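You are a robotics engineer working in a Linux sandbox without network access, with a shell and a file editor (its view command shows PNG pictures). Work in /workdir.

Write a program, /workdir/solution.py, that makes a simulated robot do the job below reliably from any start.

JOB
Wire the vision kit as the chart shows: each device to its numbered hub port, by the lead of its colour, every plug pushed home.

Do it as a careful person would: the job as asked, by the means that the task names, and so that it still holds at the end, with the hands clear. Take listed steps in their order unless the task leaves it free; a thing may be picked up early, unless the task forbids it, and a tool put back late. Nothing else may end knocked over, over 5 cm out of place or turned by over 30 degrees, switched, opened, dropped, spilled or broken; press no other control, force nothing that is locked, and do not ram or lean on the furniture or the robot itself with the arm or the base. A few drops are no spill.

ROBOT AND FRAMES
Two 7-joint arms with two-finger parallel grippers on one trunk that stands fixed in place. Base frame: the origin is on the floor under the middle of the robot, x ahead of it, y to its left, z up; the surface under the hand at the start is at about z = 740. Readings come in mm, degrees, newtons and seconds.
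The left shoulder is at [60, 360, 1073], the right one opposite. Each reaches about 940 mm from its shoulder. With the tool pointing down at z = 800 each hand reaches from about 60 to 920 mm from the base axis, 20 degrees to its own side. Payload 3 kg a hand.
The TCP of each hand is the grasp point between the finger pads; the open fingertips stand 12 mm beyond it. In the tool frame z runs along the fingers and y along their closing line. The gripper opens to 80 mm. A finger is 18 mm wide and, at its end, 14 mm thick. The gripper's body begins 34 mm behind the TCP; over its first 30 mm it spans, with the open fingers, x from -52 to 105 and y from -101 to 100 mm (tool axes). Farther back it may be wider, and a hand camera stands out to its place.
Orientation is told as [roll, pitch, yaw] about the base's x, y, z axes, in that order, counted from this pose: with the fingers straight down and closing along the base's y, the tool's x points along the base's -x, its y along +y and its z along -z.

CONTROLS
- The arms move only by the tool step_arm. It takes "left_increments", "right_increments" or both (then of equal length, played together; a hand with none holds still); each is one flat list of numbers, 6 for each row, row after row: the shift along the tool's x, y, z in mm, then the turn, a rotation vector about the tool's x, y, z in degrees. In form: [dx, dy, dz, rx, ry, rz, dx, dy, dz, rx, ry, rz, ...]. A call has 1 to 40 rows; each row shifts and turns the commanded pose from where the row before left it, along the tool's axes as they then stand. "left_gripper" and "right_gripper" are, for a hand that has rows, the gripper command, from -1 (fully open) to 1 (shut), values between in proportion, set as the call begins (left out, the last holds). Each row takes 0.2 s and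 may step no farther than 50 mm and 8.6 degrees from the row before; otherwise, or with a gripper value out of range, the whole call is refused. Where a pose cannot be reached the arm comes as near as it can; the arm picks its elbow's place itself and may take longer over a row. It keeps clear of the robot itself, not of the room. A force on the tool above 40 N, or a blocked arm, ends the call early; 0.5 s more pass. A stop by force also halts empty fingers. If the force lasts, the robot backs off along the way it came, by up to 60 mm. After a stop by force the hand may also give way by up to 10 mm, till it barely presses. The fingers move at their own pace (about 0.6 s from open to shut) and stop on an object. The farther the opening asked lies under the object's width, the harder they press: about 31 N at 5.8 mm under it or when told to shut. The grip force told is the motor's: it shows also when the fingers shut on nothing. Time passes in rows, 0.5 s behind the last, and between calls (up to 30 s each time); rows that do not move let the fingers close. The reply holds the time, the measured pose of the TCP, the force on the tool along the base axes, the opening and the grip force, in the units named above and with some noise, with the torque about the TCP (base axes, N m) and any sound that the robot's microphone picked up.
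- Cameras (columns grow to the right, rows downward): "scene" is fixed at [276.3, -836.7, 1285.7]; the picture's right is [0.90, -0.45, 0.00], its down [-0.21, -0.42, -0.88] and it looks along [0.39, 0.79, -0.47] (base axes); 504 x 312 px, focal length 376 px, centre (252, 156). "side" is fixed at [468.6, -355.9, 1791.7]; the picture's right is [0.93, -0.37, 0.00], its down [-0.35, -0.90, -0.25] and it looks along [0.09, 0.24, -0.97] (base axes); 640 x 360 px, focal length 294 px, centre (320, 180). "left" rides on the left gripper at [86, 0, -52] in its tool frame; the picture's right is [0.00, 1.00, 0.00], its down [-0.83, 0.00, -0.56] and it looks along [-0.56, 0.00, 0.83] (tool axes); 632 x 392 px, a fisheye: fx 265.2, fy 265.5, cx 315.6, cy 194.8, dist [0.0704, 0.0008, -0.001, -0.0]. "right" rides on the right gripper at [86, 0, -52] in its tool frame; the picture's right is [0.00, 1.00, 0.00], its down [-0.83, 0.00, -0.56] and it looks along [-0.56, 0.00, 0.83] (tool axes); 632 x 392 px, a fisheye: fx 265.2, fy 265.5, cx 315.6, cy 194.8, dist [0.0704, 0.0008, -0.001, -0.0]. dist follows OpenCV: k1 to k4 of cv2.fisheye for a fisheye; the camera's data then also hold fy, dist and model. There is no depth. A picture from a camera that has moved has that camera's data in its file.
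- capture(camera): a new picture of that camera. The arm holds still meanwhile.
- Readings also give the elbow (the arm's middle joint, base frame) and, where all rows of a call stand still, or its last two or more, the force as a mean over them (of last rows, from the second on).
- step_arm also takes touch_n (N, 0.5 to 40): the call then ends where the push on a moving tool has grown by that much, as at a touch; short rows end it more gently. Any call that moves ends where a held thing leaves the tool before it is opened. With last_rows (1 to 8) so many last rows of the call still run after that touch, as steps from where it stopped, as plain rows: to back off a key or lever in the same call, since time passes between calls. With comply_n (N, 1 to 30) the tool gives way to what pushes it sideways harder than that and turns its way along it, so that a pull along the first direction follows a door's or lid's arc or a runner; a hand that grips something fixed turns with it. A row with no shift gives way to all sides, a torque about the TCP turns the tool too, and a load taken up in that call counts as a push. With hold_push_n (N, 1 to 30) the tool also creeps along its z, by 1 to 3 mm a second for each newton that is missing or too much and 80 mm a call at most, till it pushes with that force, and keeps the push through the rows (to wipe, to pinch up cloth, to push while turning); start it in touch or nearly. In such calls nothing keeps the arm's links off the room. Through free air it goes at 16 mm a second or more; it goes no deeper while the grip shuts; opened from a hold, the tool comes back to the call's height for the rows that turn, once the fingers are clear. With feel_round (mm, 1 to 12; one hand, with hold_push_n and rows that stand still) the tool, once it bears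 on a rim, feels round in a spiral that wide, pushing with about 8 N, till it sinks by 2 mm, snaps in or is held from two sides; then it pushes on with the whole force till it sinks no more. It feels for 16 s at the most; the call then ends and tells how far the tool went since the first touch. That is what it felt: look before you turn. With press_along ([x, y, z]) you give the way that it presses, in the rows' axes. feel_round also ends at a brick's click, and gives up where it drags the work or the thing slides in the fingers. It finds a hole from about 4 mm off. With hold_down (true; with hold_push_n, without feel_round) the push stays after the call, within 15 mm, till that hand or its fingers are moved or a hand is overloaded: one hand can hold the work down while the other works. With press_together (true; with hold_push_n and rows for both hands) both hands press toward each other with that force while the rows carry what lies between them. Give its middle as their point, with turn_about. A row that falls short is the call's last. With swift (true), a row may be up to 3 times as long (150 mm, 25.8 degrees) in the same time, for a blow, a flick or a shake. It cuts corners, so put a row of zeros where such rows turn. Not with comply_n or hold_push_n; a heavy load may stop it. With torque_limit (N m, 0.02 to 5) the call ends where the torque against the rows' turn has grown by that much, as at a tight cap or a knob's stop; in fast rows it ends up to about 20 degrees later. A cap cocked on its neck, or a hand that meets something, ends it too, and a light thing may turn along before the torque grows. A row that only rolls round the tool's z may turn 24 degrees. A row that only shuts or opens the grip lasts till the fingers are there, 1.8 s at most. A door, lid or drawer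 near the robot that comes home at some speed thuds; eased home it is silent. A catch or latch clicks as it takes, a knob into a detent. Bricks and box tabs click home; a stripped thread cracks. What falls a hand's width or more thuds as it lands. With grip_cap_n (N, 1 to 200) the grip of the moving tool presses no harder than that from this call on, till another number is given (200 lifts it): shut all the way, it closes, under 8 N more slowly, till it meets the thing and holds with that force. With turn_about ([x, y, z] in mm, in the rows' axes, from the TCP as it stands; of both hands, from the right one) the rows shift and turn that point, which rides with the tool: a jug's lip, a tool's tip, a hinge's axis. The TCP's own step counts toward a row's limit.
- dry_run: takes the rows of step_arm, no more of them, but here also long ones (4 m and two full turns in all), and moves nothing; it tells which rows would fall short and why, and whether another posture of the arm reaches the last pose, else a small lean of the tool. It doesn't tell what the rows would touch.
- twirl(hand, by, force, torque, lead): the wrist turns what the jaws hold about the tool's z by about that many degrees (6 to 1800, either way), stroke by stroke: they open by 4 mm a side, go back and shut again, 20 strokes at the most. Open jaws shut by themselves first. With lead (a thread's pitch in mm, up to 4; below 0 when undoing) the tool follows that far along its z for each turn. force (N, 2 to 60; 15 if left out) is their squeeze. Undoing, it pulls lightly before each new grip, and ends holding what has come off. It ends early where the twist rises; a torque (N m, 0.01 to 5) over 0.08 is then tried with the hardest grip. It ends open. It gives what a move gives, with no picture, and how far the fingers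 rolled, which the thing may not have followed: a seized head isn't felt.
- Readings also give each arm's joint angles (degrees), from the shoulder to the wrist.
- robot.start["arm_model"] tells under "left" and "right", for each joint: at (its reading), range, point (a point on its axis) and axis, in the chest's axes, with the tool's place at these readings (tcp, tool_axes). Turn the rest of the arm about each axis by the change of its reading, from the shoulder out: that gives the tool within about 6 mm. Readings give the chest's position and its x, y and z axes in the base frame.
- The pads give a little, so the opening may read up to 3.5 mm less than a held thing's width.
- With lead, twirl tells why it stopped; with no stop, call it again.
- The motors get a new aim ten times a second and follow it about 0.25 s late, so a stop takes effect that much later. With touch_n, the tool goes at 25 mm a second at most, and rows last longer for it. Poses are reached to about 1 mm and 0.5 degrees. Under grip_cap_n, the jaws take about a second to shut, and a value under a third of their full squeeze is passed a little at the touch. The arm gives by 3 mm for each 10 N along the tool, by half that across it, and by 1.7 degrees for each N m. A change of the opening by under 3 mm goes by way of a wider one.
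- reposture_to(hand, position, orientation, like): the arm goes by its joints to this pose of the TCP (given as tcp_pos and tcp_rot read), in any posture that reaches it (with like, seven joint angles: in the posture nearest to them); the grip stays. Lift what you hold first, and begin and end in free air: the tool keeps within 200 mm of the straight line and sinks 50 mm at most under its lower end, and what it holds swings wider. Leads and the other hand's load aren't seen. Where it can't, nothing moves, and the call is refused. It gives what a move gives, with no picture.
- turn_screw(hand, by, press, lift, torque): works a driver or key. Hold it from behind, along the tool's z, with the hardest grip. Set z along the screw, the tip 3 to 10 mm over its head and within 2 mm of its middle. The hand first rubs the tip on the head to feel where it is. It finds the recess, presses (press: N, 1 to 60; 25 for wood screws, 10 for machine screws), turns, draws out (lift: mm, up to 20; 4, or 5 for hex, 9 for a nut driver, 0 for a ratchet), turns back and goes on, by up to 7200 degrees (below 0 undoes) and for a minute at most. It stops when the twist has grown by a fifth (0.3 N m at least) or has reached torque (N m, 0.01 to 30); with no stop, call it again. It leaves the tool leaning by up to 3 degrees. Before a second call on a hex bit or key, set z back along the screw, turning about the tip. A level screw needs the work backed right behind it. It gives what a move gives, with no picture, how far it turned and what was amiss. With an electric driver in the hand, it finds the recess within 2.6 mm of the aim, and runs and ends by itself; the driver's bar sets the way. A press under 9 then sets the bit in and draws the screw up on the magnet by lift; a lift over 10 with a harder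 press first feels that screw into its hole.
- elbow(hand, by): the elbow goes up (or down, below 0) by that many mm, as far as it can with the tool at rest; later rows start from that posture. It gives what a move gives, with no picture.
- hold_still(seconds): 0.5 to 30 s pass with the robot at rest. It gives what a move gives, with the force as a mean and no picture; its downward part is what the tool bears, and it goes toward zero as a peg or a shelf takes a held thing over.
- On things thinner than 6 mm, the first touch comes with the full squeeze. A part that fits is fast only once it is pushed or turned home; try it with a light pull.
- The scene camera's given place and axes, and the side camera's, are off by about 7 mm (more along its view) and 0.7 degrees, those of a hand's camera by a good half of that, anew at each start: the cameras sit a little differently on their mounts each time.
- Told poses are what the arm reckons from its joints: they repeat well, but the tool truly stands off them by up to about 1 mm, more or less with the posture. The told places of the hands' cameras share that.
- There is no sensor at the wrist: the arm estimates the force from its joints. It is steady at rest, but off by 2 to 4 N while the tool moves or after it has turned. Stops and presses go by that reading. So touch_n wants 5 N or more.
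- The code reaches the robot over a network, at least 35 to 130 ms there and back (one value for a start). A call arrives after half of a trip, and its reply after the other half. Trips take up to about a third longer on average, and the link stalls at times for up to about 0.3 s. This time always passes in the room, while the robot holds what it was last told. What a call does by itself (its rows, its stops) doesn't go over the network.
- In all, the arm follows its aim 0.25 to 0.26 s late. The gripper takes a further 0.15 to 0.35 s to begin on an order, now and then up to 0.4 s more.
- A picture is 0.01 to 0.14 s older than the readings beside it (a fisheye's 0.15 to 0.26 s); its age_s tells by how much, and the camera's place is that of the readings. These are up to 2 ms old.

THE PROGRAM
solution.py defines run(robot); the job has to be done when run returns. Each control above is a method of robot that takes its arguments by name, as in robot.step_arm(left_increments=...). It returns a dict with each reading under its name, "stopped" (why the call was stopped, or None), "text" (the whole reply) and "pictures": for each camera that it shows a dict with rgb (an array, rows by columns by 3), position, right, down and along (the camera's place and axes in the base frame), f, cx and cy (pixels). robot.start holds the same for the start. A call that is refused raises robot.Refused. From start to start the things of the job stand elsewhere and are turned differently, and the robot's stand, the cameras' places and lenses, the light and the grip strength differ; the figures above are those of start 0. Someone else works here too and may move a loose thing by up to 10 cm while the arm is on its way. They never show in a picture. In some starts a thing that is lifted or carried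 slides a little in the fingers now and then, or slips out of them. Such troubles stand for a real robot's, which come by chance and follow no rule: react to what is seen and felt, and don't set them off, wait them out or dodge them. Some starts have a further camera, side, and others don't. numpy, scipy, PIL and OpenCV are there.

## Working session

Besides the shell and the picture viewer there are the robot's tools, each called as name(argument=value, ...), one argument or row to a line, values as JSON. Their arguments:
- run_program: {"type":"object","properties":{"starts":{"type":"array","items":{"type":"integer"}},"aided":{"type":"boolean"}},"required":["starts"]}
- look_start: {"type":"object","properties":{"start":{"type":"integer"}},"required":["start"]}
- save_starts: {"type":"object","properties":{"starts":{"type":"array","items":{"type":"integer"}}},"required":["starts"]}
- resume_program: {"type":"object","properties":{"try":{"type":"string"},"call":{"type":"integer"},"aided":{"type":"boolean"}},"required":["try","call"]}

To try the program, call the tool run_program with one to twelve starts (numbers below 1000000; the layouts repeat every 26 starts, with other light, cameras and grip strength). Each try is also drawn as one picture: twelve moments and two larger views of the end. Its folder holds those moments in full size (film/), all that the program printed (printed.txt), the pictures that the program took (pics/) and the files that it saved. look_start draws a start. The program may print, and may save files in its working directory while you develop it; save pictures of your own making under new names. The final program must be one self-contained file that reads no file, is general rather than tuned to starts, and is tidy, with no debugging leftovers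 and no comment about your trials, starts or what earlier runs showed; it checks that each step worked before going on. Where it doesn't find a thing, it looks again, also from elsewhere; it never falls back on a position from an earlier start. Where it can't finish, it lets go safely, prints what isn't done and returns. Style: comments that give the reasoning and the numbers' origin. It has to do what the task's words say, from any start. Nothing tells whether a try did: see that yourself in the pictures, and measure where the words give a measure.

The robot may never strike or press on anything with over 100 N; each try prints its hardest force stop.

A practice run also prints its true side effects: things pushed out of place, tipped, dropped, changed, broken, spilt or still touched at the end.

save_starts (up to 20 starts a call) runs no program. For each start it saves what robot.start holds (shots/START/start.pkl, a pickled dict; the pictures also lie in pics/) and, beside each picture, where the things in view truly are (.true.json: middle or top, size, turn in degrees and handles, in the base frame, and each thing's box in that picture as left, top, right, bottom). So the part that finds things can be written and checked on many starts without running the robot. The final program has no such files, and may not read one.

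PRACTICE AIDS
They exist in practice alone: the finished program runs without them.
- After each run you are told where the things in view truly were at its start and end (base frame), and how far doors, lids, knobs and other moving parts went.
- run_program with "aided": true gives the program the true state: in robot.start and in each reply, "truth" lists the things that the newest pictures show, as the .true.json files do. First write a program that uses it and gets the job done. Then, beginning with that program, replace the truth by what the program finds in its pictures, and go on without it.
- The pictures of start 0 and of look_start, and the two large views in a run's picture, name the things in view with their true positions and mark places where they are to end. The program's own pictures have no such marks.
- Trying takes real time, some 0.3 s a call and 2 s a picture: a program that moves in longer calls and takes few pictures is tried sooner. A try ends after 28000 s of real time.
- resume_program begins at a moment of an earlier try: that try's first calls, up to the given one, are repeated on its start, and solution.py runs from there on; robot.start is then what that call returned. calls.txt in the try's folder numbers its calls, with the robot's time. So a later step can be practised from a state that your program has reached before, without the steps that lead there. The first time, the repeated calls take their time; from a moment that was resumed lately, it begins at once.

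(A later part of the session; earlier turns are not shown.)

View /workdir/view/acts.png

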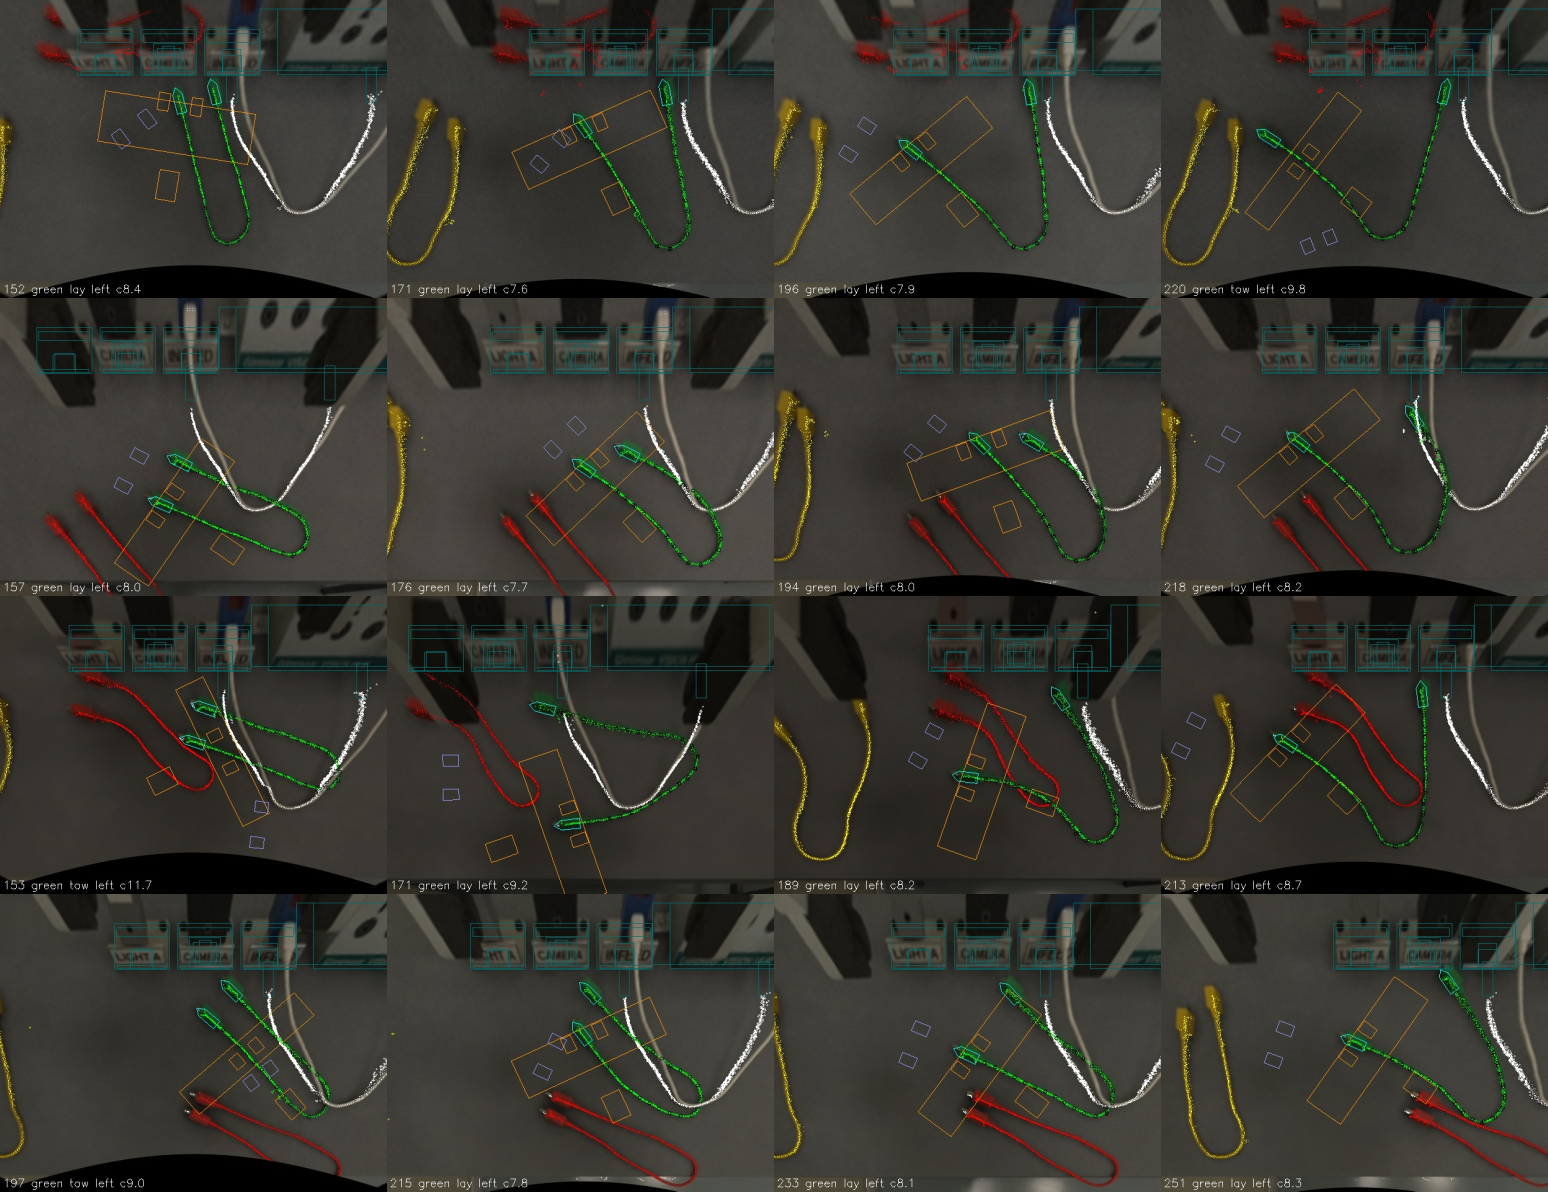

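```bash
cd /workdir/dev && wc -l src/*.py && cat src/70_plan.py
```

```text
  207 src/10_head.py
  190 src/20_view.py
  127 src/30_hand.py
  117 src/40_kit.py
  133 src/50_chart.py
  185 src/60_leads.py
  444 src/70_plan.py
  363 src/80_job.py
 1766 total
# --------------------------------------------------------------------------------------------
# Choosing an action
# --------------------------------------------------------------------------------------------

CARRY_Z = 80.0      # a held plug clears the seated ones and their cords
AISLE_X = -70.0     # the hand, facing the kit, can run along the row here
SWEEP_Z = 200.0     # a trailing cord clears what lies on the table
HANG_Z = 440.0      # a lead that hangs from one plug clears the wired cords
ARC = 370.0         # a hanging lead's length from plug to plug
TRAIL = 280.0       # how far to the side of a carried plug its twin trails
STAND_OFF = 17.0    # from the seat to where a plug is lowered: its pin, and 7.5 mm of doubt
RELEASE_OPENING = 20.0
SPAN = 350.0        # the farthest that a plug is taken from its seated twin
MIDDLE = 34         # which of a followed cord's points, 5 mm apart, is the lead's middle
SIDE_LIMIT = 570.0  # no plug is laid nearer than this to the table's ends, at 640

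# Where a lead can wait for its turn, by its device's y: the place where its plugs touch down,
# and where its middle is then drawn to. That is 250 mm off, so that its legs trail taut.
LANES = {340: ((0, 535), (-250, 535)),
         255: ((-50, 290), (-255, 425)),
         170: ((-50, 120), (-255, 255))}

# pose and opening of the hand; held: the plug's pose in the tool frame, None for a cord.
Grasp = namedtuple("Grasp", "cost hand pose opening held")
# route: the hand's poses after the grasp; socket: where they lead, None for the table;
# release: the opening to let go with.
Plan = namedtuple("Plan", "cost plug grasp route socket release", defaults=[None, RELEASE_OPENING])
# arc: how far beside the socket a hoisted lead starts down; 0 if the twin is left to trail.
Task = namedtuple("Task", "cost plug socket arc")


def lowest(tilt):
    """The TCP's height with the fingertips 1.4 mm above the table, clear of the arm's error."""
    return 1.4 + FINGERTIP * np.cos(np.radians(tilt)) + 9 * abs(np.sin(np.radians(tilt)))


def jaw_boxes(opening):
    """The fingers and the room that they sweep as they shut."""
    boxes = finger_boxes(opening)[1::2]
    boxes[:, 0, 1] = -boxes[:, 1, 1]
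    return boxes


def along(poses, shift=12, angle=8):
    """Closely spaced poses on the way through these."""
    return [step for first, last in itertools.pairwise(poses)
            for step in first.steps_to(last, shift, angle)]


def cord_heading(plug, k):
    """The way toward the plug at the k-th point of its cord."""
    return heading(plug.cord[k - 2] - plug.cord[k + 2])


def knee(plug):
    """Where the plug's stiff leg meets the lead's middle bend, 150 mm down the cord."""
    cord = np.vstack([plug.pose.at, plug.cord[:31]])
    return cord[-1] + unit(cord[-1] - cord[0]) * 5 * (32 - len(cord))


def is_left(plug, plugs):
    """Whether this plug must go to the left of its twin if the lead is not to curl.

    Followed from the left plug, the cord bends counterclockwise. If too little of it is seen,
    the plugs' own places decide.
    """
    def bend(end):
        cord = np.vstack([end.pose.at, end.cord[:55:3]])
        return wrap(np.diff(heading(np.diff(cord, axis=0)))).sum()

    score = bend(plug)
    for twin in plugs:
        if twin is not plug:
            left = plug.pose.axes[:, 1] + twin.pose.axes[:, 1] + Y / 2
            splay = wrap(heading(plug.pose.axes[:, 0]) - heading(twin.pose.axes[:, 0]))
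            score += splay - bend(twin) + 40 * np.sign((plug.pose.at - twin.pose.at) @ left)
    return score > 0


def spine(plug, cord_points):
    """Points along a plug and the first stretch of its cord, with the radius at each."""
    axis = plug.pose.outer(lattice(range(-20, 21, 5), [0], [0]))
    points = np.vstack([axis, plug.cord[:cord_points]])
    radii = np.where(length(points - plug.pose.at) < 8, PLUG_HALF[1], CORD_RADIUS)
    return np.column_stack([points, radii])


class Clutter:
    """Bits of lead that the hand has to mind."""

    def __init__(self, *bits):
        bits = np.vstack([np.zeros((0, 4)), *bits])
        self.points, self.radii = bits[:, :3], bits[:, 3]
        self.tree = cKDTree(bits[:, :2])

    def room(self, places):
        """The distance from places to the nearest bit, seen from above."""
        return self.tree.query(places[..., :2])[0]

    def pressed(self, pose, boxes, margin, depth=0.0):
        """How many bits the boxes push down by more than `depth` as they sink to the pose."""
        near = self.tree.query_ball_point(pose.at[:2], 1.3 * np.abs(boxes[..., :2]).max() + 15)
        swollen = boxes + (self.radii[near] + margin)[:, None, None, None] * [[-1], [1]]
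        enter, leave = ray_span(pose.inner(self.points[near])[:, None], -pose.axes[2], swollen)
        return np.sum((leave > np.maximum(enter, depth)).any(1))

    def lies_on(self, pose):
        """Whether a cord runs over the plug at that pose, so that it would be lifted too."""
        x, y, z = pose.inner(self.points).T
        return np.sum((x > BOOT_END) & (x < PLUG_HALF[0] + 4) & (np.abs(y) < 6) & (z > 4)) > 3


class Planner:
    """Finds the cheapest next action for one lead. A cost of 1 is a slight extra risk."""

    def __init__(self, job, leads, colour):
        self.job, self.colour = job, colour
        self.lead, self.shifts = leads[colour], job.shifts[colour]
        self.fixed = np.array([*KIT_BOXES, *(PLUG_BOX + seat_of(socket) for socket in job.seated)])
        self.anchors = [socket for socket in job.wiring[colour] if socket in job.seated]
        self.sockets = sorted(job.empty_sockets(colour), key=SOCKETS.get)
        self.plugs = self.lead.plugs[:len(self.sockets)]
        self.others = [lead for lead in leads.values() if lead.colour != colour]

    def best(self):
        """Do what is due if that can be done well; else bring the lead to where it can."""
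        plans = []
        if self.anchors:
            actions = {self.plug_in: 0, self.lay: 5, self.tow: 6}
            if plan := self.hang_anew():
                plans.append(plan._replace(cost=16 - 3 * self.shifts))
        elif self.colour in self.job.in_the_way:
            actions = {self.set_aside: 0, self.tow: 5, self.lay: 6}
        else:
            actions = {self.plug_in: 0, self.lay: 5, self.tow: 6,
                       self.set_aside: self.lifting_cost()}
        tasks = sorted(map(self.task, self.plugs), key=lambda task: task.cost)
        for (action, cost), task in itertools.product(actions.items(), tasks):
            cost += tasks[0].cost if action == self.set_aside else task.cost
            if all(plan.cost > cost for plan in plans) and (plan := action(task)):
                plans.append(plan._replace(cost=plan.cost + cost))
        log("    plans", [(round(float(t.cost), 1), t.socket, t.arc) for t in tasks], [(round(float(p.cost), 1), dev_kind(p), int(p.plug.pose.at[1])) for p in plans])  #DEV
        return min(plans, key=lambda plan: plan.cost, default=None)

    def lifting_cost(self):
        """The cost of setting aside the lead whose turn it is, by what lies across it."""
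        loose_ends = [len(self.job.empty_sockets(other.colour))
                      for other in self.others if self.plugs and self.lead.lies_under(other.colour)]
        if 0 in loose_ends:
            return 15    # lifted, its bend would hook the wired cord and pull that out
        behind = any(plug.pose.at[0] > 10 and knee(plug)[0] > -40 for plug in self.plugs)
        if (behind or 2 in loose_ends) and not self.shifts:
            return -4    # dragged, it would snag on the devices or take the loose lead along
        return 7 + 2 * self.shifts

    def twin_side(self, socket):
        """Which way along y the lead's other socket lies."""
        return np.sign(sum(SOCKETS[end] - SOCKETS[socket] for end in self.job.wiring[self.colour]))

    def task(self, plug):
        """Where that plug is to go, and how, so that its twin comes to lie in the open."""
        if self.anchors:
            return Task(0, plug, self.sockets[0], False)
        socket = self.sockets[1 if is_left(plug, self.plugs) else 0]
        goal, side = SOCKETS[socket], self.twin_side(socket)
        others = Clutter(*(lead.bits for lead in self.others))
        # A hoisted plug swings, so it may come down anywhere along this stretch.
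        spots = lattice([-150], goal + side * np.arange(140, TRAIL, 20))
        tasks = [Task(2 + np.maximum(50 - others.room(spots), 0).mean() / 4, plug, socket, ARC)]
        for x, y, _ in (twin.pose.at for twin in self.plugs if twin is not plug):
            aside = side * (y - goal)
            if aside > 120 and x < (10 if aside < TRAIL else -10):
                spots = lattice([x], goal + side * np.linspace(min(aside, TRAIL), aside, 20))
                tasks.append(Task(max(35 - others.room(spots).min(), 0) / 8, plug, socket, 0))
        return min(tasks, key=lambda task: task.cost)

    def clutter(self, plug, cord_points=12):
        """All that lies about, without this plug and the first stretch of its cord."""
        stretch, own = Clutter(spine(plug, cord_points)), self.lead.bits
        bits = [own[stretch.room(own) > 8], *(lead.bits for lead in self.others)]
        for twin in (spine(twin, 20) for twin in self.plugs if twin is not plug):
            # Where the other end touches this one, one colour can't show which is on top.
            twin[:, 2] = np.maximum(twin[:, 2], plug.pose.at[2] + PLUG_HALF[2])
            bits += [twin[stretch.room(twin) <= 8]] * 3
        return Clutter(*bits)

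    def fits(self, hand, poses, opening, margin=4.0):
        """Whether the arm reaches all poses, with the hand clear of the kit and seated plugs."""
        boxes = np.concatenate([HAND_BOXES, finger_boxes(opening)])
        return all(hand.reaches(pose) and gap(pose, boxes, self.fixed) >= margin for pose in poses)

    def landing_cost(self, hand, pose, opening, clutter):
        """The cost of lowering the hand to the table at that pose; infinite if it can't be."""
        jaws = jaw_boxes(opening)
        if not self.fits(hand, [pose], opening):
            return np.inf
        caught = clutter.pressed(pose, jaws, 1.0) + clutter.pressed(pose, HAND_BOXES, 0, 20) / 3
        column = (pose.at_height(z) for z in range(35, 140, 20))
        if caught > 2 + self.job.daring or not self.fits(hand, column, opening):
            return np.inf
        return (caught / 3 + min(clutter.pressed(pose, jaws, 5.0) / 15, 1)
                + min(clutter.pressed(pose, HAND_BOXES, 0, 6) / 30, 1.5)
                + 0.7 * (not self.fits(hand, [pose], opening, 8.0)))

    def grasps(self, options, clutter):
        """Those of the (cost, pose, opening, held) options that a hand can take, cheapest first."""
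        grasps = []
        for (cost, pose, opening, held), hand in itertools.product(options, self.job.hands):
            cost += self.landing_cost(hand, pose, opening, clutter)
            cost += 0.3 * (hand is not self.job.hand)
            # If a lead still lies where it was taken before, that grasp did no good.
            cost += sum(1.5 + 1.5 * (length(pose.turn_to(tried)) < 8)
                        for tried in self.job.tried if length(pose.at - tried.at) < 10)
            if cost < np.inf:
                grasps.append(Grasp(cost, hand, pose, opening, held))
        return sorted(grasps, key=lambda grasp: grasp.cost)

    def plug_grasps(self, plug, clutter, tilts, facings, ahead):
        """Grasps after which the plug's middle lies so far ahead of the TCP.

        Shutting fingers turn a plug that lies askew, and it slides forward by 0 to 7 mm.
        """
        options = []
        yaw = heading(plug.pose.axes[:, 0])
        for tilt, facing, skew, play in itertools.product(
                tilts, facings, (0, -12, 12, -24, 24, -36, 36, -48, 48), (13, 7)):
            slide = np.interp(abs(skew), (12, 25, 35), (0, 2, 3.5))
            at = plug.pose.at - (ahead - slide) * turn(yaw * Z)[:, 0]
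            at[2] = lowest(tilt) + max(at[2] - PLUG_HALF[2] - 0.5, 0)
            pose = tool_pose(at, yaw + facing + skew, tilt)
            square = plug_pose(at - (lowest(tilt) - PLUG_HALF[2]) * Z, yaw + skew) @ Pose(ahead * X)
            cost = abs(skew / 34) ** 3 + (wrap(yaw + facing + skew) / 110) ** 2 + 0.5 * (play < 10)
            options.append((cost + 0.1 * tilts.index(tilt), pose,
                            2 * PLUG_HALF[1] + play + 0.42 * abs(skew), pose.inverse() @ square))
        return self.grasps(options, clutter)

    def seating(self, hand, held, socket):
        """The hand's pose when the held plug is home, or None if it doesn't fit there.

        At the tall lights the hand is rolled outward till its block passes beside them.
        """
        roll = -32 * np.sign(SOCKETS[socket]) * socket.startswith("LIGHT")
        home = Pose(seat_of(socket), turn(roll * X)) @ held.inverse()
        return home if self.fits(hand, [home], RELEASE_OPENING, 1.5) else None

    def plug_in(self, task):
        """Take the plug straight to its socket.

        With the fingers swung forward by 25 to 28 degrees the gripper stays behind the kit's
        face, and the camera still clears the table.
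        """
        plug, socket, clutter = task.plug, task.socket, self.clutter(task.plug)
        if abs(plug.pose.axes[2, 0]) > 0.1 or (clutter.lies_on(plug.pose) and not self.job.daring):
            return None
        for grasp in (grasp for tilt, ahead in ((25, 8.5), (28, 10.5))
                      for grasp in self.plug_grasps(plug, clutter, [tilt], [0], ahead)):
            home = self.seating(grasp.hand, grasp.held, socket)
            if home is None:
                continue
            if plan := self.carrying(grasp, task, [], home):
                return plan
        return None

    def hang_anew(self):
        """Pull the seated plug out and hoist the lead; that draws its twin out of any corner."""
        socket, grasp = self.anchors[0], self.job.seated[self.anchors[0]]
        plans = (self.carrying(grasp._replace(hand=hand), Task(0, seated_plug(socket), socket, arc),
                               [grasp.pose.shifted(-30 * X)], grasp.pose)
                 for arc in (ARC, 0.8 * ARC, 0.6 * ARC, 0.4 * ARC)
                 for hand in (grasp.hand, *self.job.hands) if hand.reaches(grasp.pose))
        return next(filter(None, plans), None)

    def carrying(self, grasp, task, first, home):
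        """The plan to carry the plug from the grasp, by the first poses, to before its socket.

        A hoisted lead is brought down in an arc, so that its other plug trails on a taut cord.
        """
        start = [grasp.pose, *first][-1]
        (x, y, _), goal, lift = start.at, SOCKETS[task.socket], TRAVEL_Z
        if task.arc:
            angles, aside = np.radians([0, 22, 45, 67]), self.twin_side(task.socket) * task.arc
            places = [(-120, y, HANG_Z), *zip(AISLE_X - 30 * np.cos(angles),
                                              goal + aside * (1 - np.sin(angles)),
                                              CARRY_Z + (HANG_Z - CARRY_Z) * np.cos(angles))]
        elif self.anchors:
            places, lift = [(min(x, AISLE_X), y, CARRY_Z)], CARRY_Z
        else:
            places = [(-110, y, SWEEP_Z), (-110, goal, SWEEP_Z)]
        way = [start.at_height(lift),
               *(Pose(at, grasp.held.axes.T) for at in [*places, (AISLE_X, goal, CARRY_Z)])]
        if not self.fits(grasp.hand, along(way, 25), RELEASE_OPENING):
            return None
        ready = home.shifted(-STAND_OFF * X)
        route = [*first, *way, ready.at_height(CARRY_Z), ready]
        return Plan(grasp.cost, task.plug, grasp, route, task.socket)

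    def cord_grasps(self, plug, k, clutter):
        """Grasps of the cord at its k-th point behind the plug, where no finger treads on it."""
        at, yaw = plug.cord[k], cord_heading(plug, k)
        own, options = Clutter(self.lead.bits), []
        for tilt, facing, skew in lattice((0, 12), (0, 180), (0, -25, 25, -45, 45)):
            pose = tool_pose([*at[:2], max(lowest(tilt), at[2])], yaw + facing + skew, tilt)
            opening = 18 + 0.35 * abs(skew)
            trodden = own.pressed(pose, finger_boxes(opening)[:2], 0.0)
            options.append((abs(skew) / 50 + tilt / 30 + (wrap(yaw + facing + skew) / 130) ** 2
                            + min(trodden, 3), pose, opening, None))
        return self.grasps(options, clutter)

    def set_aside(self, task):
        """Lift the whole lead by its middle, or else by a plug, and lay it in its lane.

        Dragged there, it would hook the others. The hand draws back as it comes down, so that
        the plugs trail pointing at the kit and no loop stands up round a finger.
        """
        plug, device_y = task.plug, DEVICES[self.job.wiring[self.colour][0]]
        touch, end = np.multiply(LANES[abs(device_y)], [1, np.sign(device_y)])
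        across = heading(touch - end) + (90 if is_left(plug, self.plugs) else -90)
        # Each option: its cost, the grasp, the turn on the way, the height at which all hangs free.
        options = [(grasp.cost + abs(k - MIDDLE) / 3, grasp, across - cord_heading(plug, k),
                    215 + 5 * abs(k - MIDDLE))
                   for k in range(MIDDLE - 10, min(len(plug.cord) - 2, MIDDLE + 3))
                   for grasp in self.cord_grasps(plug, k, self.clutter(plug, k + 6))]
        for grasp in self.any_grasps(plug, self.clutter(plug)):
            angle = heading(end - touch) - heading((grasp.pose @ grasp.held).axes[:, 0])
            options += [(grasp.cost + 4 + abs(askew) / 60, grasp, angle + askew, HANG_Z - 70)
                        for askew in (0, -45, 45, -90, 90)]
        for cost, grasp, angle, hanging in sorted(options, key=lambda option: option[0]):
            axes = turn(angle * Z) @ grasp.pose.axes
            route = [grasp.pose.at_height(hanging - 105), *(Pose(at, axes) for at in (
                (-140, grasp.pose.at[1], hanging + 45), (-140, touch[1], hanging + 45),
                (*touch, hanging + 15), (*(0.08 * touch + 0.92 * end), hanging / 2), (*end, 30),
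                (*end, min(lowest(25), grasp.pose.at[2]))))]
            if self.fits(grasp.hand, along(route, 25), RELEASE_OPENING):
                log("      sort", hanging, angle)  #DEV
                return Plan(cost, plug, grasp, route, release=60)
        return None

    def spot_costs(self, socket, places, yaws, clutter):
        """How bad it would be to have the plug for that socket lie at these places and headings."""
        x, y, _ = places.T
        ways = np.column_stack([np.cos(np.radians(yaws)), np.sin(np.radians(yaws)), 0 * x])
        room = np.minimum(clutter.room(places - 8 * ways), clutter.room(places + 15 * ways) + 12)
        # The gripper is 204 mm wide: the more a plug points aside, the farther out it must lie.
        too_near = x + 45 + 0.7 * np.minimum(np.abs(yaws), 90)
        costs = (np.maximum(40 - room, 0) / 6 + np.maximum(too_near, 0) / 15 + (yaws / 100) ** 2
                 + np.maximum(-170 - x, 0) / 25)
        for anchor in self.anchors:
            costs[length(places - seat_of(anchor)) > SPAN] = np.inf
        costs[np.abs(y) > SIDE_LIMIT] = np.inf
        seat = seat_of(socket)
        hands = [hand for hand in self.job.hands if hand.reaches(tool_pose(seat, 0, 25))]
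        for k in np.flatnonzero(costs < np.inf):
            if not any(hand.reaches(tool_pose(places[k] - 25 * hand.side * Y, yaws[k] * 0.75, 25))
                       for hand in hands):
                costs[k] += 4 + abs(y[k] - seat[1]) / 60
        return costs

    def shift_costs(self, task, places, yaws, clutter):
        """The costs of shifting the plug there. If it sprang back before, it is to go farther."""
        shifts = length(places - task.plug.pose.at)
        too_short = 25 * (1 + min(self.shifts, 3)) - shifts
        return (self.spot_costs(task.socket, places, yaws, clutter)
                + np.maximum(too_short, 0) / 12 + shifts / 150)

    def shift(self, plug, clutter, options):
        """The cheapest of the (cost, grasp, shift, turn) options that can be carried out."""
        wired = Clutter(*(lead.bits for lead in self.others
                          if not self.job.empty_sockets(lead.colour)))
        for cost, grasp, shift, angle in sorted(options, key=lambda option: option[0]):
            goal = Pose(grasp.pose.at + shift, turn(angle * Z) @ grasp.pose.axes)
            if cost + self.landing_cost(grasp.hand, goal, RELEASE_OPENING, clutter) == np.inf:
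                continue
            # A cord that is towed across a wired one may scoop it up and pull its plugs out.
            crossed = (wired.pressed(pose.at_height(0), jaw_boxes(4), 0.0) > 2
                       for pose in along([grasp.pose, goal]))
            if not (grasp.held or self.job.daring) and any(crossed):
                continue
            # The lower a lead is carried, the less it lifts of what lies across it.
            for z in (25, 50, CARRY_Z):
                route = [grasp.pose.at_height(max(z, grasp.pose.at[2])), goal.at_height(z), goal]
                way = along(route[:2])
                loads = [pose @ grasp.held for pose in way if grasp.held]
                if (self.fits(grasp.hand, way, RELEASE_OPENING)
                        and all(gap(load, PLUG_BOX[None], self.fixed) > 0 for load in loads)
                        and (z == CARRY_Z or all(clutter.pressed(pose, jaw_boxes(13), 2) < 3
                                                 for pose in way))):
                    return Plan(cost, plug, grasp, route)
        return None

    def any_grasps(self, plug, clutter):
        """A choice of grasps any way round, for a plug that is only to be shifted."""
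        if abs(plug.pose.axes[2, 0]) > 0.6 or (clutter.lies_on(plug.pose) and not self.job.daring):
            return []
        grasps = self.plug_grasps(plug, clutter, [12, 25, 0], [0, 180], 4.0)
        return grasps[::len(grasps) // 8 + 1]

    def lay(self, task):
        """Lay the plug down where it is easier to take.

        However it is let go, a plug comes to point away from its knee, and one that is pushed
        toward the knee springs back.
        """
        clutter = self.clutter(task.plug)
        grasps = self.any_grasps(task.plug, clutter)
        places = lattice(range(-190, -50, 15), task.plug.pose.at[1] + np.arange(-300, 301, 15),
                         [PLUG_HALF[2]])
        legs = places - knee(task.plug)
        pushed = length(task.plug.pose.at - knee(task.plug)) - length(legs)
        costs = self.shift_costs(task, places, heading(legs), clutter) + np.maximum(pushed, 0) / 25
        options = []
        for grasp, k in itertools.product(grasps, np.argsort(costs)[:150]):
            lying = grasp.pose @ grasp.held
            angle = wrap(heading(legs[k]) - heading(lying.axes[:, 0]))
            options += [(grasp.cost / 2 + costs[k] + abs(askew) / 30, grasp, places[k] - lying.at,
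                         angle + askew) for askew in (0, -30, 30)]
        return self.shift(task.plug, clutter, options)

    def tow(self, task):
        """Draw a plug that the fingers can't get at into the open by its cord."""
        plug, plans = task.plug, []
        for k in range(3, min(len(plug.cord) - 2, 38), 3):
            at, clutter = plug.cord[k], self.clutter(plug, k + 10)
            grasps = self.cord_grasps(plug, k, clutter)
            if not grasps:
                continue
            leg = (plug.pose.at - at) * [1, 1, 0]
            asides, lengths = lattice(range(-90, 91, 15), (35, 55, 80, 110)).T
            shifts = np.array([turn(aside * Z) @ unit(-leg) for aside in asides]) * lengths[:, None]
            # The stiff leg trails like a rod: it swings in behind the pull along a tractrix.
            swings = asides - 2 * np.degrees(np.arctan(
                np.tan(np.radians(asides / 2)) * np.exp(-lengths / (length(leg) + 40))))
            places = plug.pose.at - leg + shifts + [turn(swing * Z) @ leg for swing in swings]
            yaws = wrap(heading(plug.pose.axes[:, 0]) + swings)
            costs = (self.shift_costs(task, places, yaws, clutter) + (asides / 90) ** 2
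                     + np.maximum(50 - BENCH_DEPTH - (at + shifts)[:, 0], 0) / 8)
            for anchor in self.anchors:
                # The rest of the cord must stay slack, or it pulls the seated plug out.
                costs[length(at + shifts - seat_of(anchor)) > CORD_LENGTH - 5 * k] = np.inf
            plans.append(self.shift(plug, clutter, [
                (grasp.cost + cost + k / 20, grasp, shift, swing)
                for grasp in grasps[:4] for cost, shift, swing in zip(costs, shifts, swings)]))
        return min(filter(None, plans), key=lambda plan: plan.cost, default=None)
```

```bash
cd /workdir/dev && cat src/80_job.py
```

```text
# --------------------------------------------------------------------------------------------
# Doing the job
# --------------------------------------------------------------------------------------------

MOST_ACTIONS = 60    # twelve are needed at the least


class Job:
    """What is known of the kit and the leads, and the steps that wire them."""

    def __init__(self, robot):
        # Until the kit is found, its frame only says which part of a picture is table.
        x, y, _ = np.mean([robot.start[f"{name}_tcp_pos"] for name in ("left", "right")], axis=0)
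        self.hands = [Hand(robot, name, Pose([x + 230, y, TABLE_Z])) for name in ("left", "right")]
        self.first_views = [View(hand, robot.start["pictures"][hand.name]) for hand in self.hands]
        self.hand = None     # the one at work; the other is parked
        self.wiring = {}     # colour: its two sockets
        self.seated = {}     # socket: the grasp with which its plug was pushed home
        self.loose = {}      # colour: where its loose plugs were last seen
        self.in_the_way = set()    # colours of the leads that are yet to be set aside
        self.tried = []      # the hand's pose at each grasp so far
        self.shifts = Counter()    # colour: how often it was shifted since a plug of it went in
        self.daring = 0      # bits of other leads that the fingers may brush; grows when stuck

    def use(self, hand):
        if hand is not self.hand:
            for other in self.hands:
                if other is not hand:
                    other.park()
            self.hand = hand
        return hand

    def empty_sockets(self, colour):
        return [socket for socket in self.wiring[colour] if socket not in self.seated]

    # ---- Getting ready

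    def find_kit(self):
        views = self.first_views
        for shift in ((0, 120, 40), (0, -240, 0), (80, 120, 40), None):
            found = locate_kit(views)
            if found:
                kit = self.hands[0].kit @ found
                for hand in self.hands:
                    hand.kit = kit
                return
            if shift:
                views = [hand.look_from(hand.pose().shifted(shift))
                         for hand in self.hands[::np.sign(shift[1])]]
        raise Trouble("the kit was not found")

    def calibrate_hand(self, hand):
        """Look at the sockets on the hand's side from four places, and calibrate on them."""
        self.use(hand)
        spots = [tool_pose((-110, hand.side * 200, 150), 0, 10),
                 *(tool_pose((-60, hand.side * y, 100), 0, 25) for y in (300, 180, 60))]
        for nudge in ((0, 0, 0), (-15, 30, 15), (-30, -25, 30)):
            views = [hand.look_from(spot.shifted(nudge)) for spot in spots]
            before = hand.kit, hand.mount
            if calibrate(hand, views):
                return views
            hand.kit, hand.mount = before
        raise Trouble(f"the {hand.name} camera could not be calibrated")

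    def read_wiring(self, views):
        """Read the name plates, then the chart, until two readings of it agree."""
        plates, readings = read_plates(views), []
        for z in (130, 80):
            plates = plates or read_plates([
                self.use(hand).look_from(tool_pose((-70, hand.side * y, z), 0, 20))
                for hand in self.hands for y in (340, 255, 170)])
        if not plates:
            raise Trouble("the name plates could not be read")
        # The chart leans back behind the hub; from these spots above the hub it fills the view.
        spots = (0, 70, 290), (0, 20, 300), (-40, 130, 310), (30, 50, 320), (-70, 0, 300)
        for hand, (x, y, z) in itertools.product(self.hands, spots):
            self.use(hand).rise()
            chart = read_chart(hand.look_from(tool_pose((x, hand.side * y, z), 0, 45)))
            if chart and chart in readings:
                return {colour: (plates[name], port) for colour, (name, port) in chart.items()}
            readings.append(chart)
        raise Trouble("the chart could not be read")

    # ---- Looking at the leads

    def scan(self, x, y):
        """All leads, as three views round that spot of the table show them."""
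        base_y = self.hand.kit.outer([x, y, 0])[1]
        hand = self.use(max(self.hands, key=lambda h: h.side * base_y + 70 * (h is self.hand)))
        hand.rise()
        # The camera is 86 mm behind the TCP and sees forward from straight below itself.
        x, y = np.clip(x + 10, -200, -45), np.clip(y, -480, 480)
        views = []
        for back, aside in ((0, 55), (90, 0), (0, -55)):
            pose = tool_pose((x - back, y + hand.side * aside, TRAVEL_Z))
            while not hand.reaches(pose):
                pose = pose.shifted([-5, 5 * hand.side, 0])
            views.append(hand.look_from(pose, opening=FULL_OPENING))
        hand.unwind()
        leads = {colour: Lead(views, colour) for colour in self.wiring}
        for colour, sockets in self.wiring.items():
            for socket in self.seated.keys() & sockets:
                if abs(SOCKETS[socket] - y) < 150 and not leads[colour].fills(socket):
                    log("LOST", socket)  #DEV
                    del self.seated[socket]
        return leads

    def note_plugs(self, lead, y):
        """Bring up to date where the lead's plugs lie within the range of a scan."""
        elsewhere = [at for at in self.loose.get(lead.colour, []) if abs(at[1] - y) > 170]
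        here = [plug.pose.at for plug in lead.plugs]
        elsewhere = [at for at in elsewhere if all(length(at - seen) > 25 for seen in here)]
        self.loose[lead.colour] = (here + elsewhere)[:len(self.empty_sockets(lead.colour))]

    def survey(self):
        """Look over the whole row, from the working hand's end."""
        for y in self.hand.side * np.array([310, 105, -105, -310]):
            for colour, lead in self.scan(-70, y).items():
                if self.empty_sockets(colour):
                    self.note_plugs(lead, y)

    def find(self, colour):
        """A scan that shows the lead's loose plugs from near by, if any does.

        One plug is enough: if its twin is hidden, moving the one will bring out the other.
        """
        known = self.loose.get(colour) or [seat_of(socket) for socket in self.empty_sockets(colour)]
        spots = np.vstack([np.mean(known, axis=0)[:2], lattice((-60, -200), range(-450, 451, 180))])
        for socket in self.seated.keys() & self.wiring[colour]:
            spots[0, 1] = np.clip(spots[0, 1], SOCKETS[socket] - TRAIL, SOCKETS[socket] + TRAIL)
            spots = spots[np.abs(spots[:, 1] - SOCKETS[socket]) < SPAN]
        for x, y in sorted(spots, key=lambda at: length(at - spots[0])):
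            leads = self.scan(x, y)
            self.note_plugs(leads[colour], y)
            if leads[colour].plugs:
                middle = np.mean(self.loose[colour], axis=0)
                if abs(middle[1] - y) > 70 or abs(min(middle[0], -55) - min(x, -55)) > 70:
                    leads = self.scan(*middle[:2])
                    self.note_plugs(leads[colour], middle[1])
            if leads[colour].plugs:
                break
        return leads

    def order(self):
        """The unfinished leads, the most urgent first.

        They are wired from the hub outward, so each one's second plug lies outside the cords
        wired so far. Of two that are as far out, the one that will bury fewer plugs is first;
        a wired cord stands 170 mm out from the kit.
        """
        def rank(colour):
            ends = [SOCKETS[socket] for socket in self.wiring[colour]]
            way = max((abs(at[1] - ends[0]) for at in self.loose[colour]), default=0)
            if colour in self.in_the_way:
                return 0, way
            buried = sum(min(ends) < y < max(ends) and x > -170
                         for other in self.loose.keys() - {colour} for x, y, _ in self.loose[other])
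            return len(self.empty_sockets(colour)), abs(ends[0]), -self.shifts[colour], buried, way

        return sorted(filter(self.empty_sockets, self.wiring), key=rank)

    def lies_aside(self, lead):
        """Whether the lead's plugs and legs lie beyond the ends of the row."""
        side = np.sign(DEVICES[self.wiring[lead.colour][0]])
        places = [at for plug in lead.plugs for at in (plug.pose.at, knee(plug))]
        return min((side * at[1] for at in places), default=0) > 410

    # ---- Handling them

    def take(self, plug, grasp, colour):
        """Lower the hand and shut it. True if it holds the plug or cord."""
        _, hand, pose, opening, held = grasp
        self.use(hand).rise()
        self.tried.append(pose)
        up = -pose.axes[:, 2] if plug.cord is None else Z    # a seated plug may be held aslant
        hover = pose.shifted(75 * up)
        view = hand.look_from(hover.at_height(TRAVEL_Z), hover, opening=opening)
        target = plug.pose.outer(PLUG_CORE) if held else plug.cord[length(plug.cord - pose.at) < 20]
        depths = view.depth_in(colour, target)
        log("    hover", np.nanmean(depths), np.mean(depths < -2.5), np.isnan(depths).mean())  #DEV
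        if np.mean(depths < -2.5) > 0.3:
            return False    # it has been moved since the scan
        if hand.move(pose.shifted(22 * up), speed=70):
            hand.move(pose, speed=25, touch_n=9)
        if length(hand.pose().at - pose.at) > 2.5:
            log("    blocked at", hand.pose().at - pose.at, hand.reading("force"))  #DEV
            return False
        log("    down", hand.pose().at - pose.at, hand.reading("force"))  #DEV
        if hand.pose().at[2] > pose.at[2] + 0.3:
            hand.move(pose, rest=1, touch_n=9)
        hand.grip(0)
        log("    grip", hand.opening(), hand.reading("finger_force"), hand.pose().at - pose.at, hand.reading("force"))  #DEV
        return hand.holds(held)

    def let_go(self, colour, opening=RELEASE_OPENING):
        """Open, wider still above the cords, and rise; shed the lead if it hangs on a finger."""
        hand, low = self.hand, self.hand.pose()
        hand.grip(min(max(opening, hand.opening() + 4), FULL_OPENING))
        hand.move(low.shifted(20 * Z), speed=60)
        hand.move(low.shifted(60 * Z), speed=50, opening=min(hand.opening() + 14, FULL_OPENING))
        for side in (1, -1, 1, -1):
            if not hand.look_from(hand.pose().at_height(TRAVEL_Z)).shows_hooked(colour):
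                return
            log("HOOKED")  #DEV
            self.shed(side)

    def shed(self, side):
        """Tip a lead off the ledge behind the pad of the finger on that side.

        At 65 degrees it slips on the rubber, and still falls clear of the lower finger.
        """
        level = tool_pose((-170, np.clip(self.hand.pose().at[1], -450, 450), TRAVEL_Z))
        rolled = level @ Pose(axes=turn(-65 * side * X))
        self.hand.move(level, rolled, rolled.shifted(-40 * Z), rolled, level, speed=120,
                       opening=FULL_OPENING)

    def set_down(self, route):
        """Carry what is held along the route, till it touches the table.

        Low over the table a cord can snag, so there the hand stops at a slight pull.
        """
        hand = self.hand
        feeling = {"touch_n": 8} if all(pose.at[2] <= CARRY_Z for pose in route) else {}
        if not hand.move(*route[:-1], speed=90, **feeling):
            route = [hand.pose().at_height(route[-1].at[2])]
        log("    carried", hand.opening())  #DEV
        if hand.opening() > 1:
            hand.move(route[-1].shifted(1.5 * Z), speed=25, touch_n=8)

    def push_home(self, route):
        """Carry the plug to before its socket, feel for the hole and push. True if it snaps in."""
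        hand, ready = self.hand, route[-1]
        if not (hand.move(*route[:-1], speed=120) and hand.holds(plug=True)):
            return False
        for reach in (4, 8):
            if not (hand.move(ready, speed=50) and hand.holds(plug=True)):
                return False
            hand.push(rows=3, feel_round=reach)
            log("    push", hand.pose().at - ready.at - STAND_OFF * X, hand.opening(), hand.reading("force"), [v for k, v in hand.reply.items() if "first touch" in k])  #DEV
            if hand.heard("snap"):
                return True
        return False

    def leave_seated(self, socket, grasp):
        """Let go of a plug that is home, and back off along the fingers so as not to brush it."""
        hand = self.hand
        hand.grip(RELEASE_OPENING)
        self.seated[socket] = grasp._replace(pose=hand.pose(), opening=RELEASE_OPENING)
        hand.move(hand.pose() @ Pose(-60 * Z), speed=80)

    def deliver(self, plan, colour):
        """Plug the held plug in, or else lay it before its socket to take it afresh."""
        if self.push_home(plan.route):
            self.leave_seated(plan.socket, plan.grasp)
            return True
        log("FAILED push")  #DEV
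        if self.hand.opening() > 1:
            back = self.hand.pose().shifted(-25 * X)
            spot = Pose((-110, back.at[1], lowest(28)), plan.grasp.held.axes.T)
            height = max(back.at[2], TRAVEL_Z)
            self.set_down([back, back.at_height(height), spot.at_height(height),
                           spot.at_height(40), spot])
        self.let_go(colour)
        return False

    def press_again(self):
        """Push the seated plugs once more: a tug that popped one may have loosened others."""
        self.survey()
        colours = {socket: colour for colour, sockets in self.wiring.items() for socket in sockets}
        for socket, grasp in sorted(self.seated.items(), key=lambda seat: seat[1].hand.side):
            if self.take(seated_plug(socket), grasp, colours[socket]):
                self.hand.push(rows=6)
                log("PRESSED", socket, self.hand.pose().at - grasp.pose.at, self.hand.reading("force"))  #DEV
                self.leave_seated(socket, grasp)
                continue
            log("FAILED press", socket)  #DEV
            if self.hand.opening() < 10:
                del self.seated[socket]
            self.let_go(colours[socket])
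        for hand in self.hands:
            hand.jolted = False

    def act(self, colour):
        """Do one thing toward wiring that lead. False if nothing can be done for it now."""
        leads = self.find(colour)
        given_up = self.shifts[colour] > 5
        if colour in self.in_the_way and (self.lies_aside(leads[colour]) or given_up):
            dev_scene(self, leads, colour, None)  #DEV
            self.in_the_way.remove(colour)
            self.shifts[colour] = 0
            return True
        plan = Planner(self, leads, colour).best()
        dev_scene(self, leads, colour, plan)  #DEV
        if not plan:
            return False
        hand, place = plan.grasp.hand, plan.plug.pose.at
        if not self.take(plan.plug, plan.grasp, colour):
            log("FAILED take")  #DEV
            hand.jolted |= plan.socket in self.seated
            self.let_go(colour)
            return True
        self.loose[colour] = [at for at in self.loose[colour] if at is not place]
        if self.seated.pop(plan.socket, None):
            hand.move(plan.route[0], speed=25)
            hand.jolted = False
        if plan.socket and self.deliver(plan, colour):
            self.shifts[colour] = 0
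            return True
        if not plan.socket:
            self.shifts[colour] += 1
            self.set_down(plan.route)
            self.let_go(colour, plan.release)
        self.loose[colour] = [hand.pose().outer(plan.grasp.pose.inner(place)) * [1, 1, 0]]
        return True

    def wire(self):
        self.find_kit()
        views = [view for hand in self.hands[::-1] for view in self.calibrate_hand(hand)]
        self.wiring = self.read_wiring(views)
        self.survey()
        # The outermost devices' leads come last; till then they would be buried or run over.
        self.in_the_way = {colour for colour, (device, _) in self.wiring.items()
                           if abs(DEVICES[device]) == max(DEVICES.values())}
        for _ in range(MOST_ACTIONS):
            if any(hand.jolted for hand in self.hands):
                self.press_again()
            if not self.order():
                self.survey()
                if not self.order():
                    return
            log("order", self.order())  #DEV
            for daring in (0, 15, 60, 250):
                self.daring = daring
                if any(self.act(colour) for colour in self.order()):
                    self.hand.jolted |= daring > 15
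                    break
            else:
                raise Trouble("the remaining plugs were not found or cannot be reached")
        raise Trouble("too many attempts failed")

    def finish(self):
        """Let go of what is held, clear the hands, and tell what isn't done."""
        for hand in self.hands:
            if hand.reading("finger_force") > 10:
                hand.move(hand.pose().at_height(lowest(28)), touch_n=8)
                hand.grip(RELEASE_OPENING)
            hand.park()
        missing = [f"{colour} plug in {socket}"
                   for colour in self.wiring for socket in self.empty_sockets(colour)]
        if missing or not self.wiring:
            print("Not done:", ", ".join(missing) or "no lead is wired")
        else:
            print("All twelve plugs are home as the chart shows.")


def run(robot):
    job = Job(robot)
    try:
        job.wire()
    except (Trouble, robot.Refused) as trouble:
        print("Stopped:", trouble)
    finally:
        job.finish()
```

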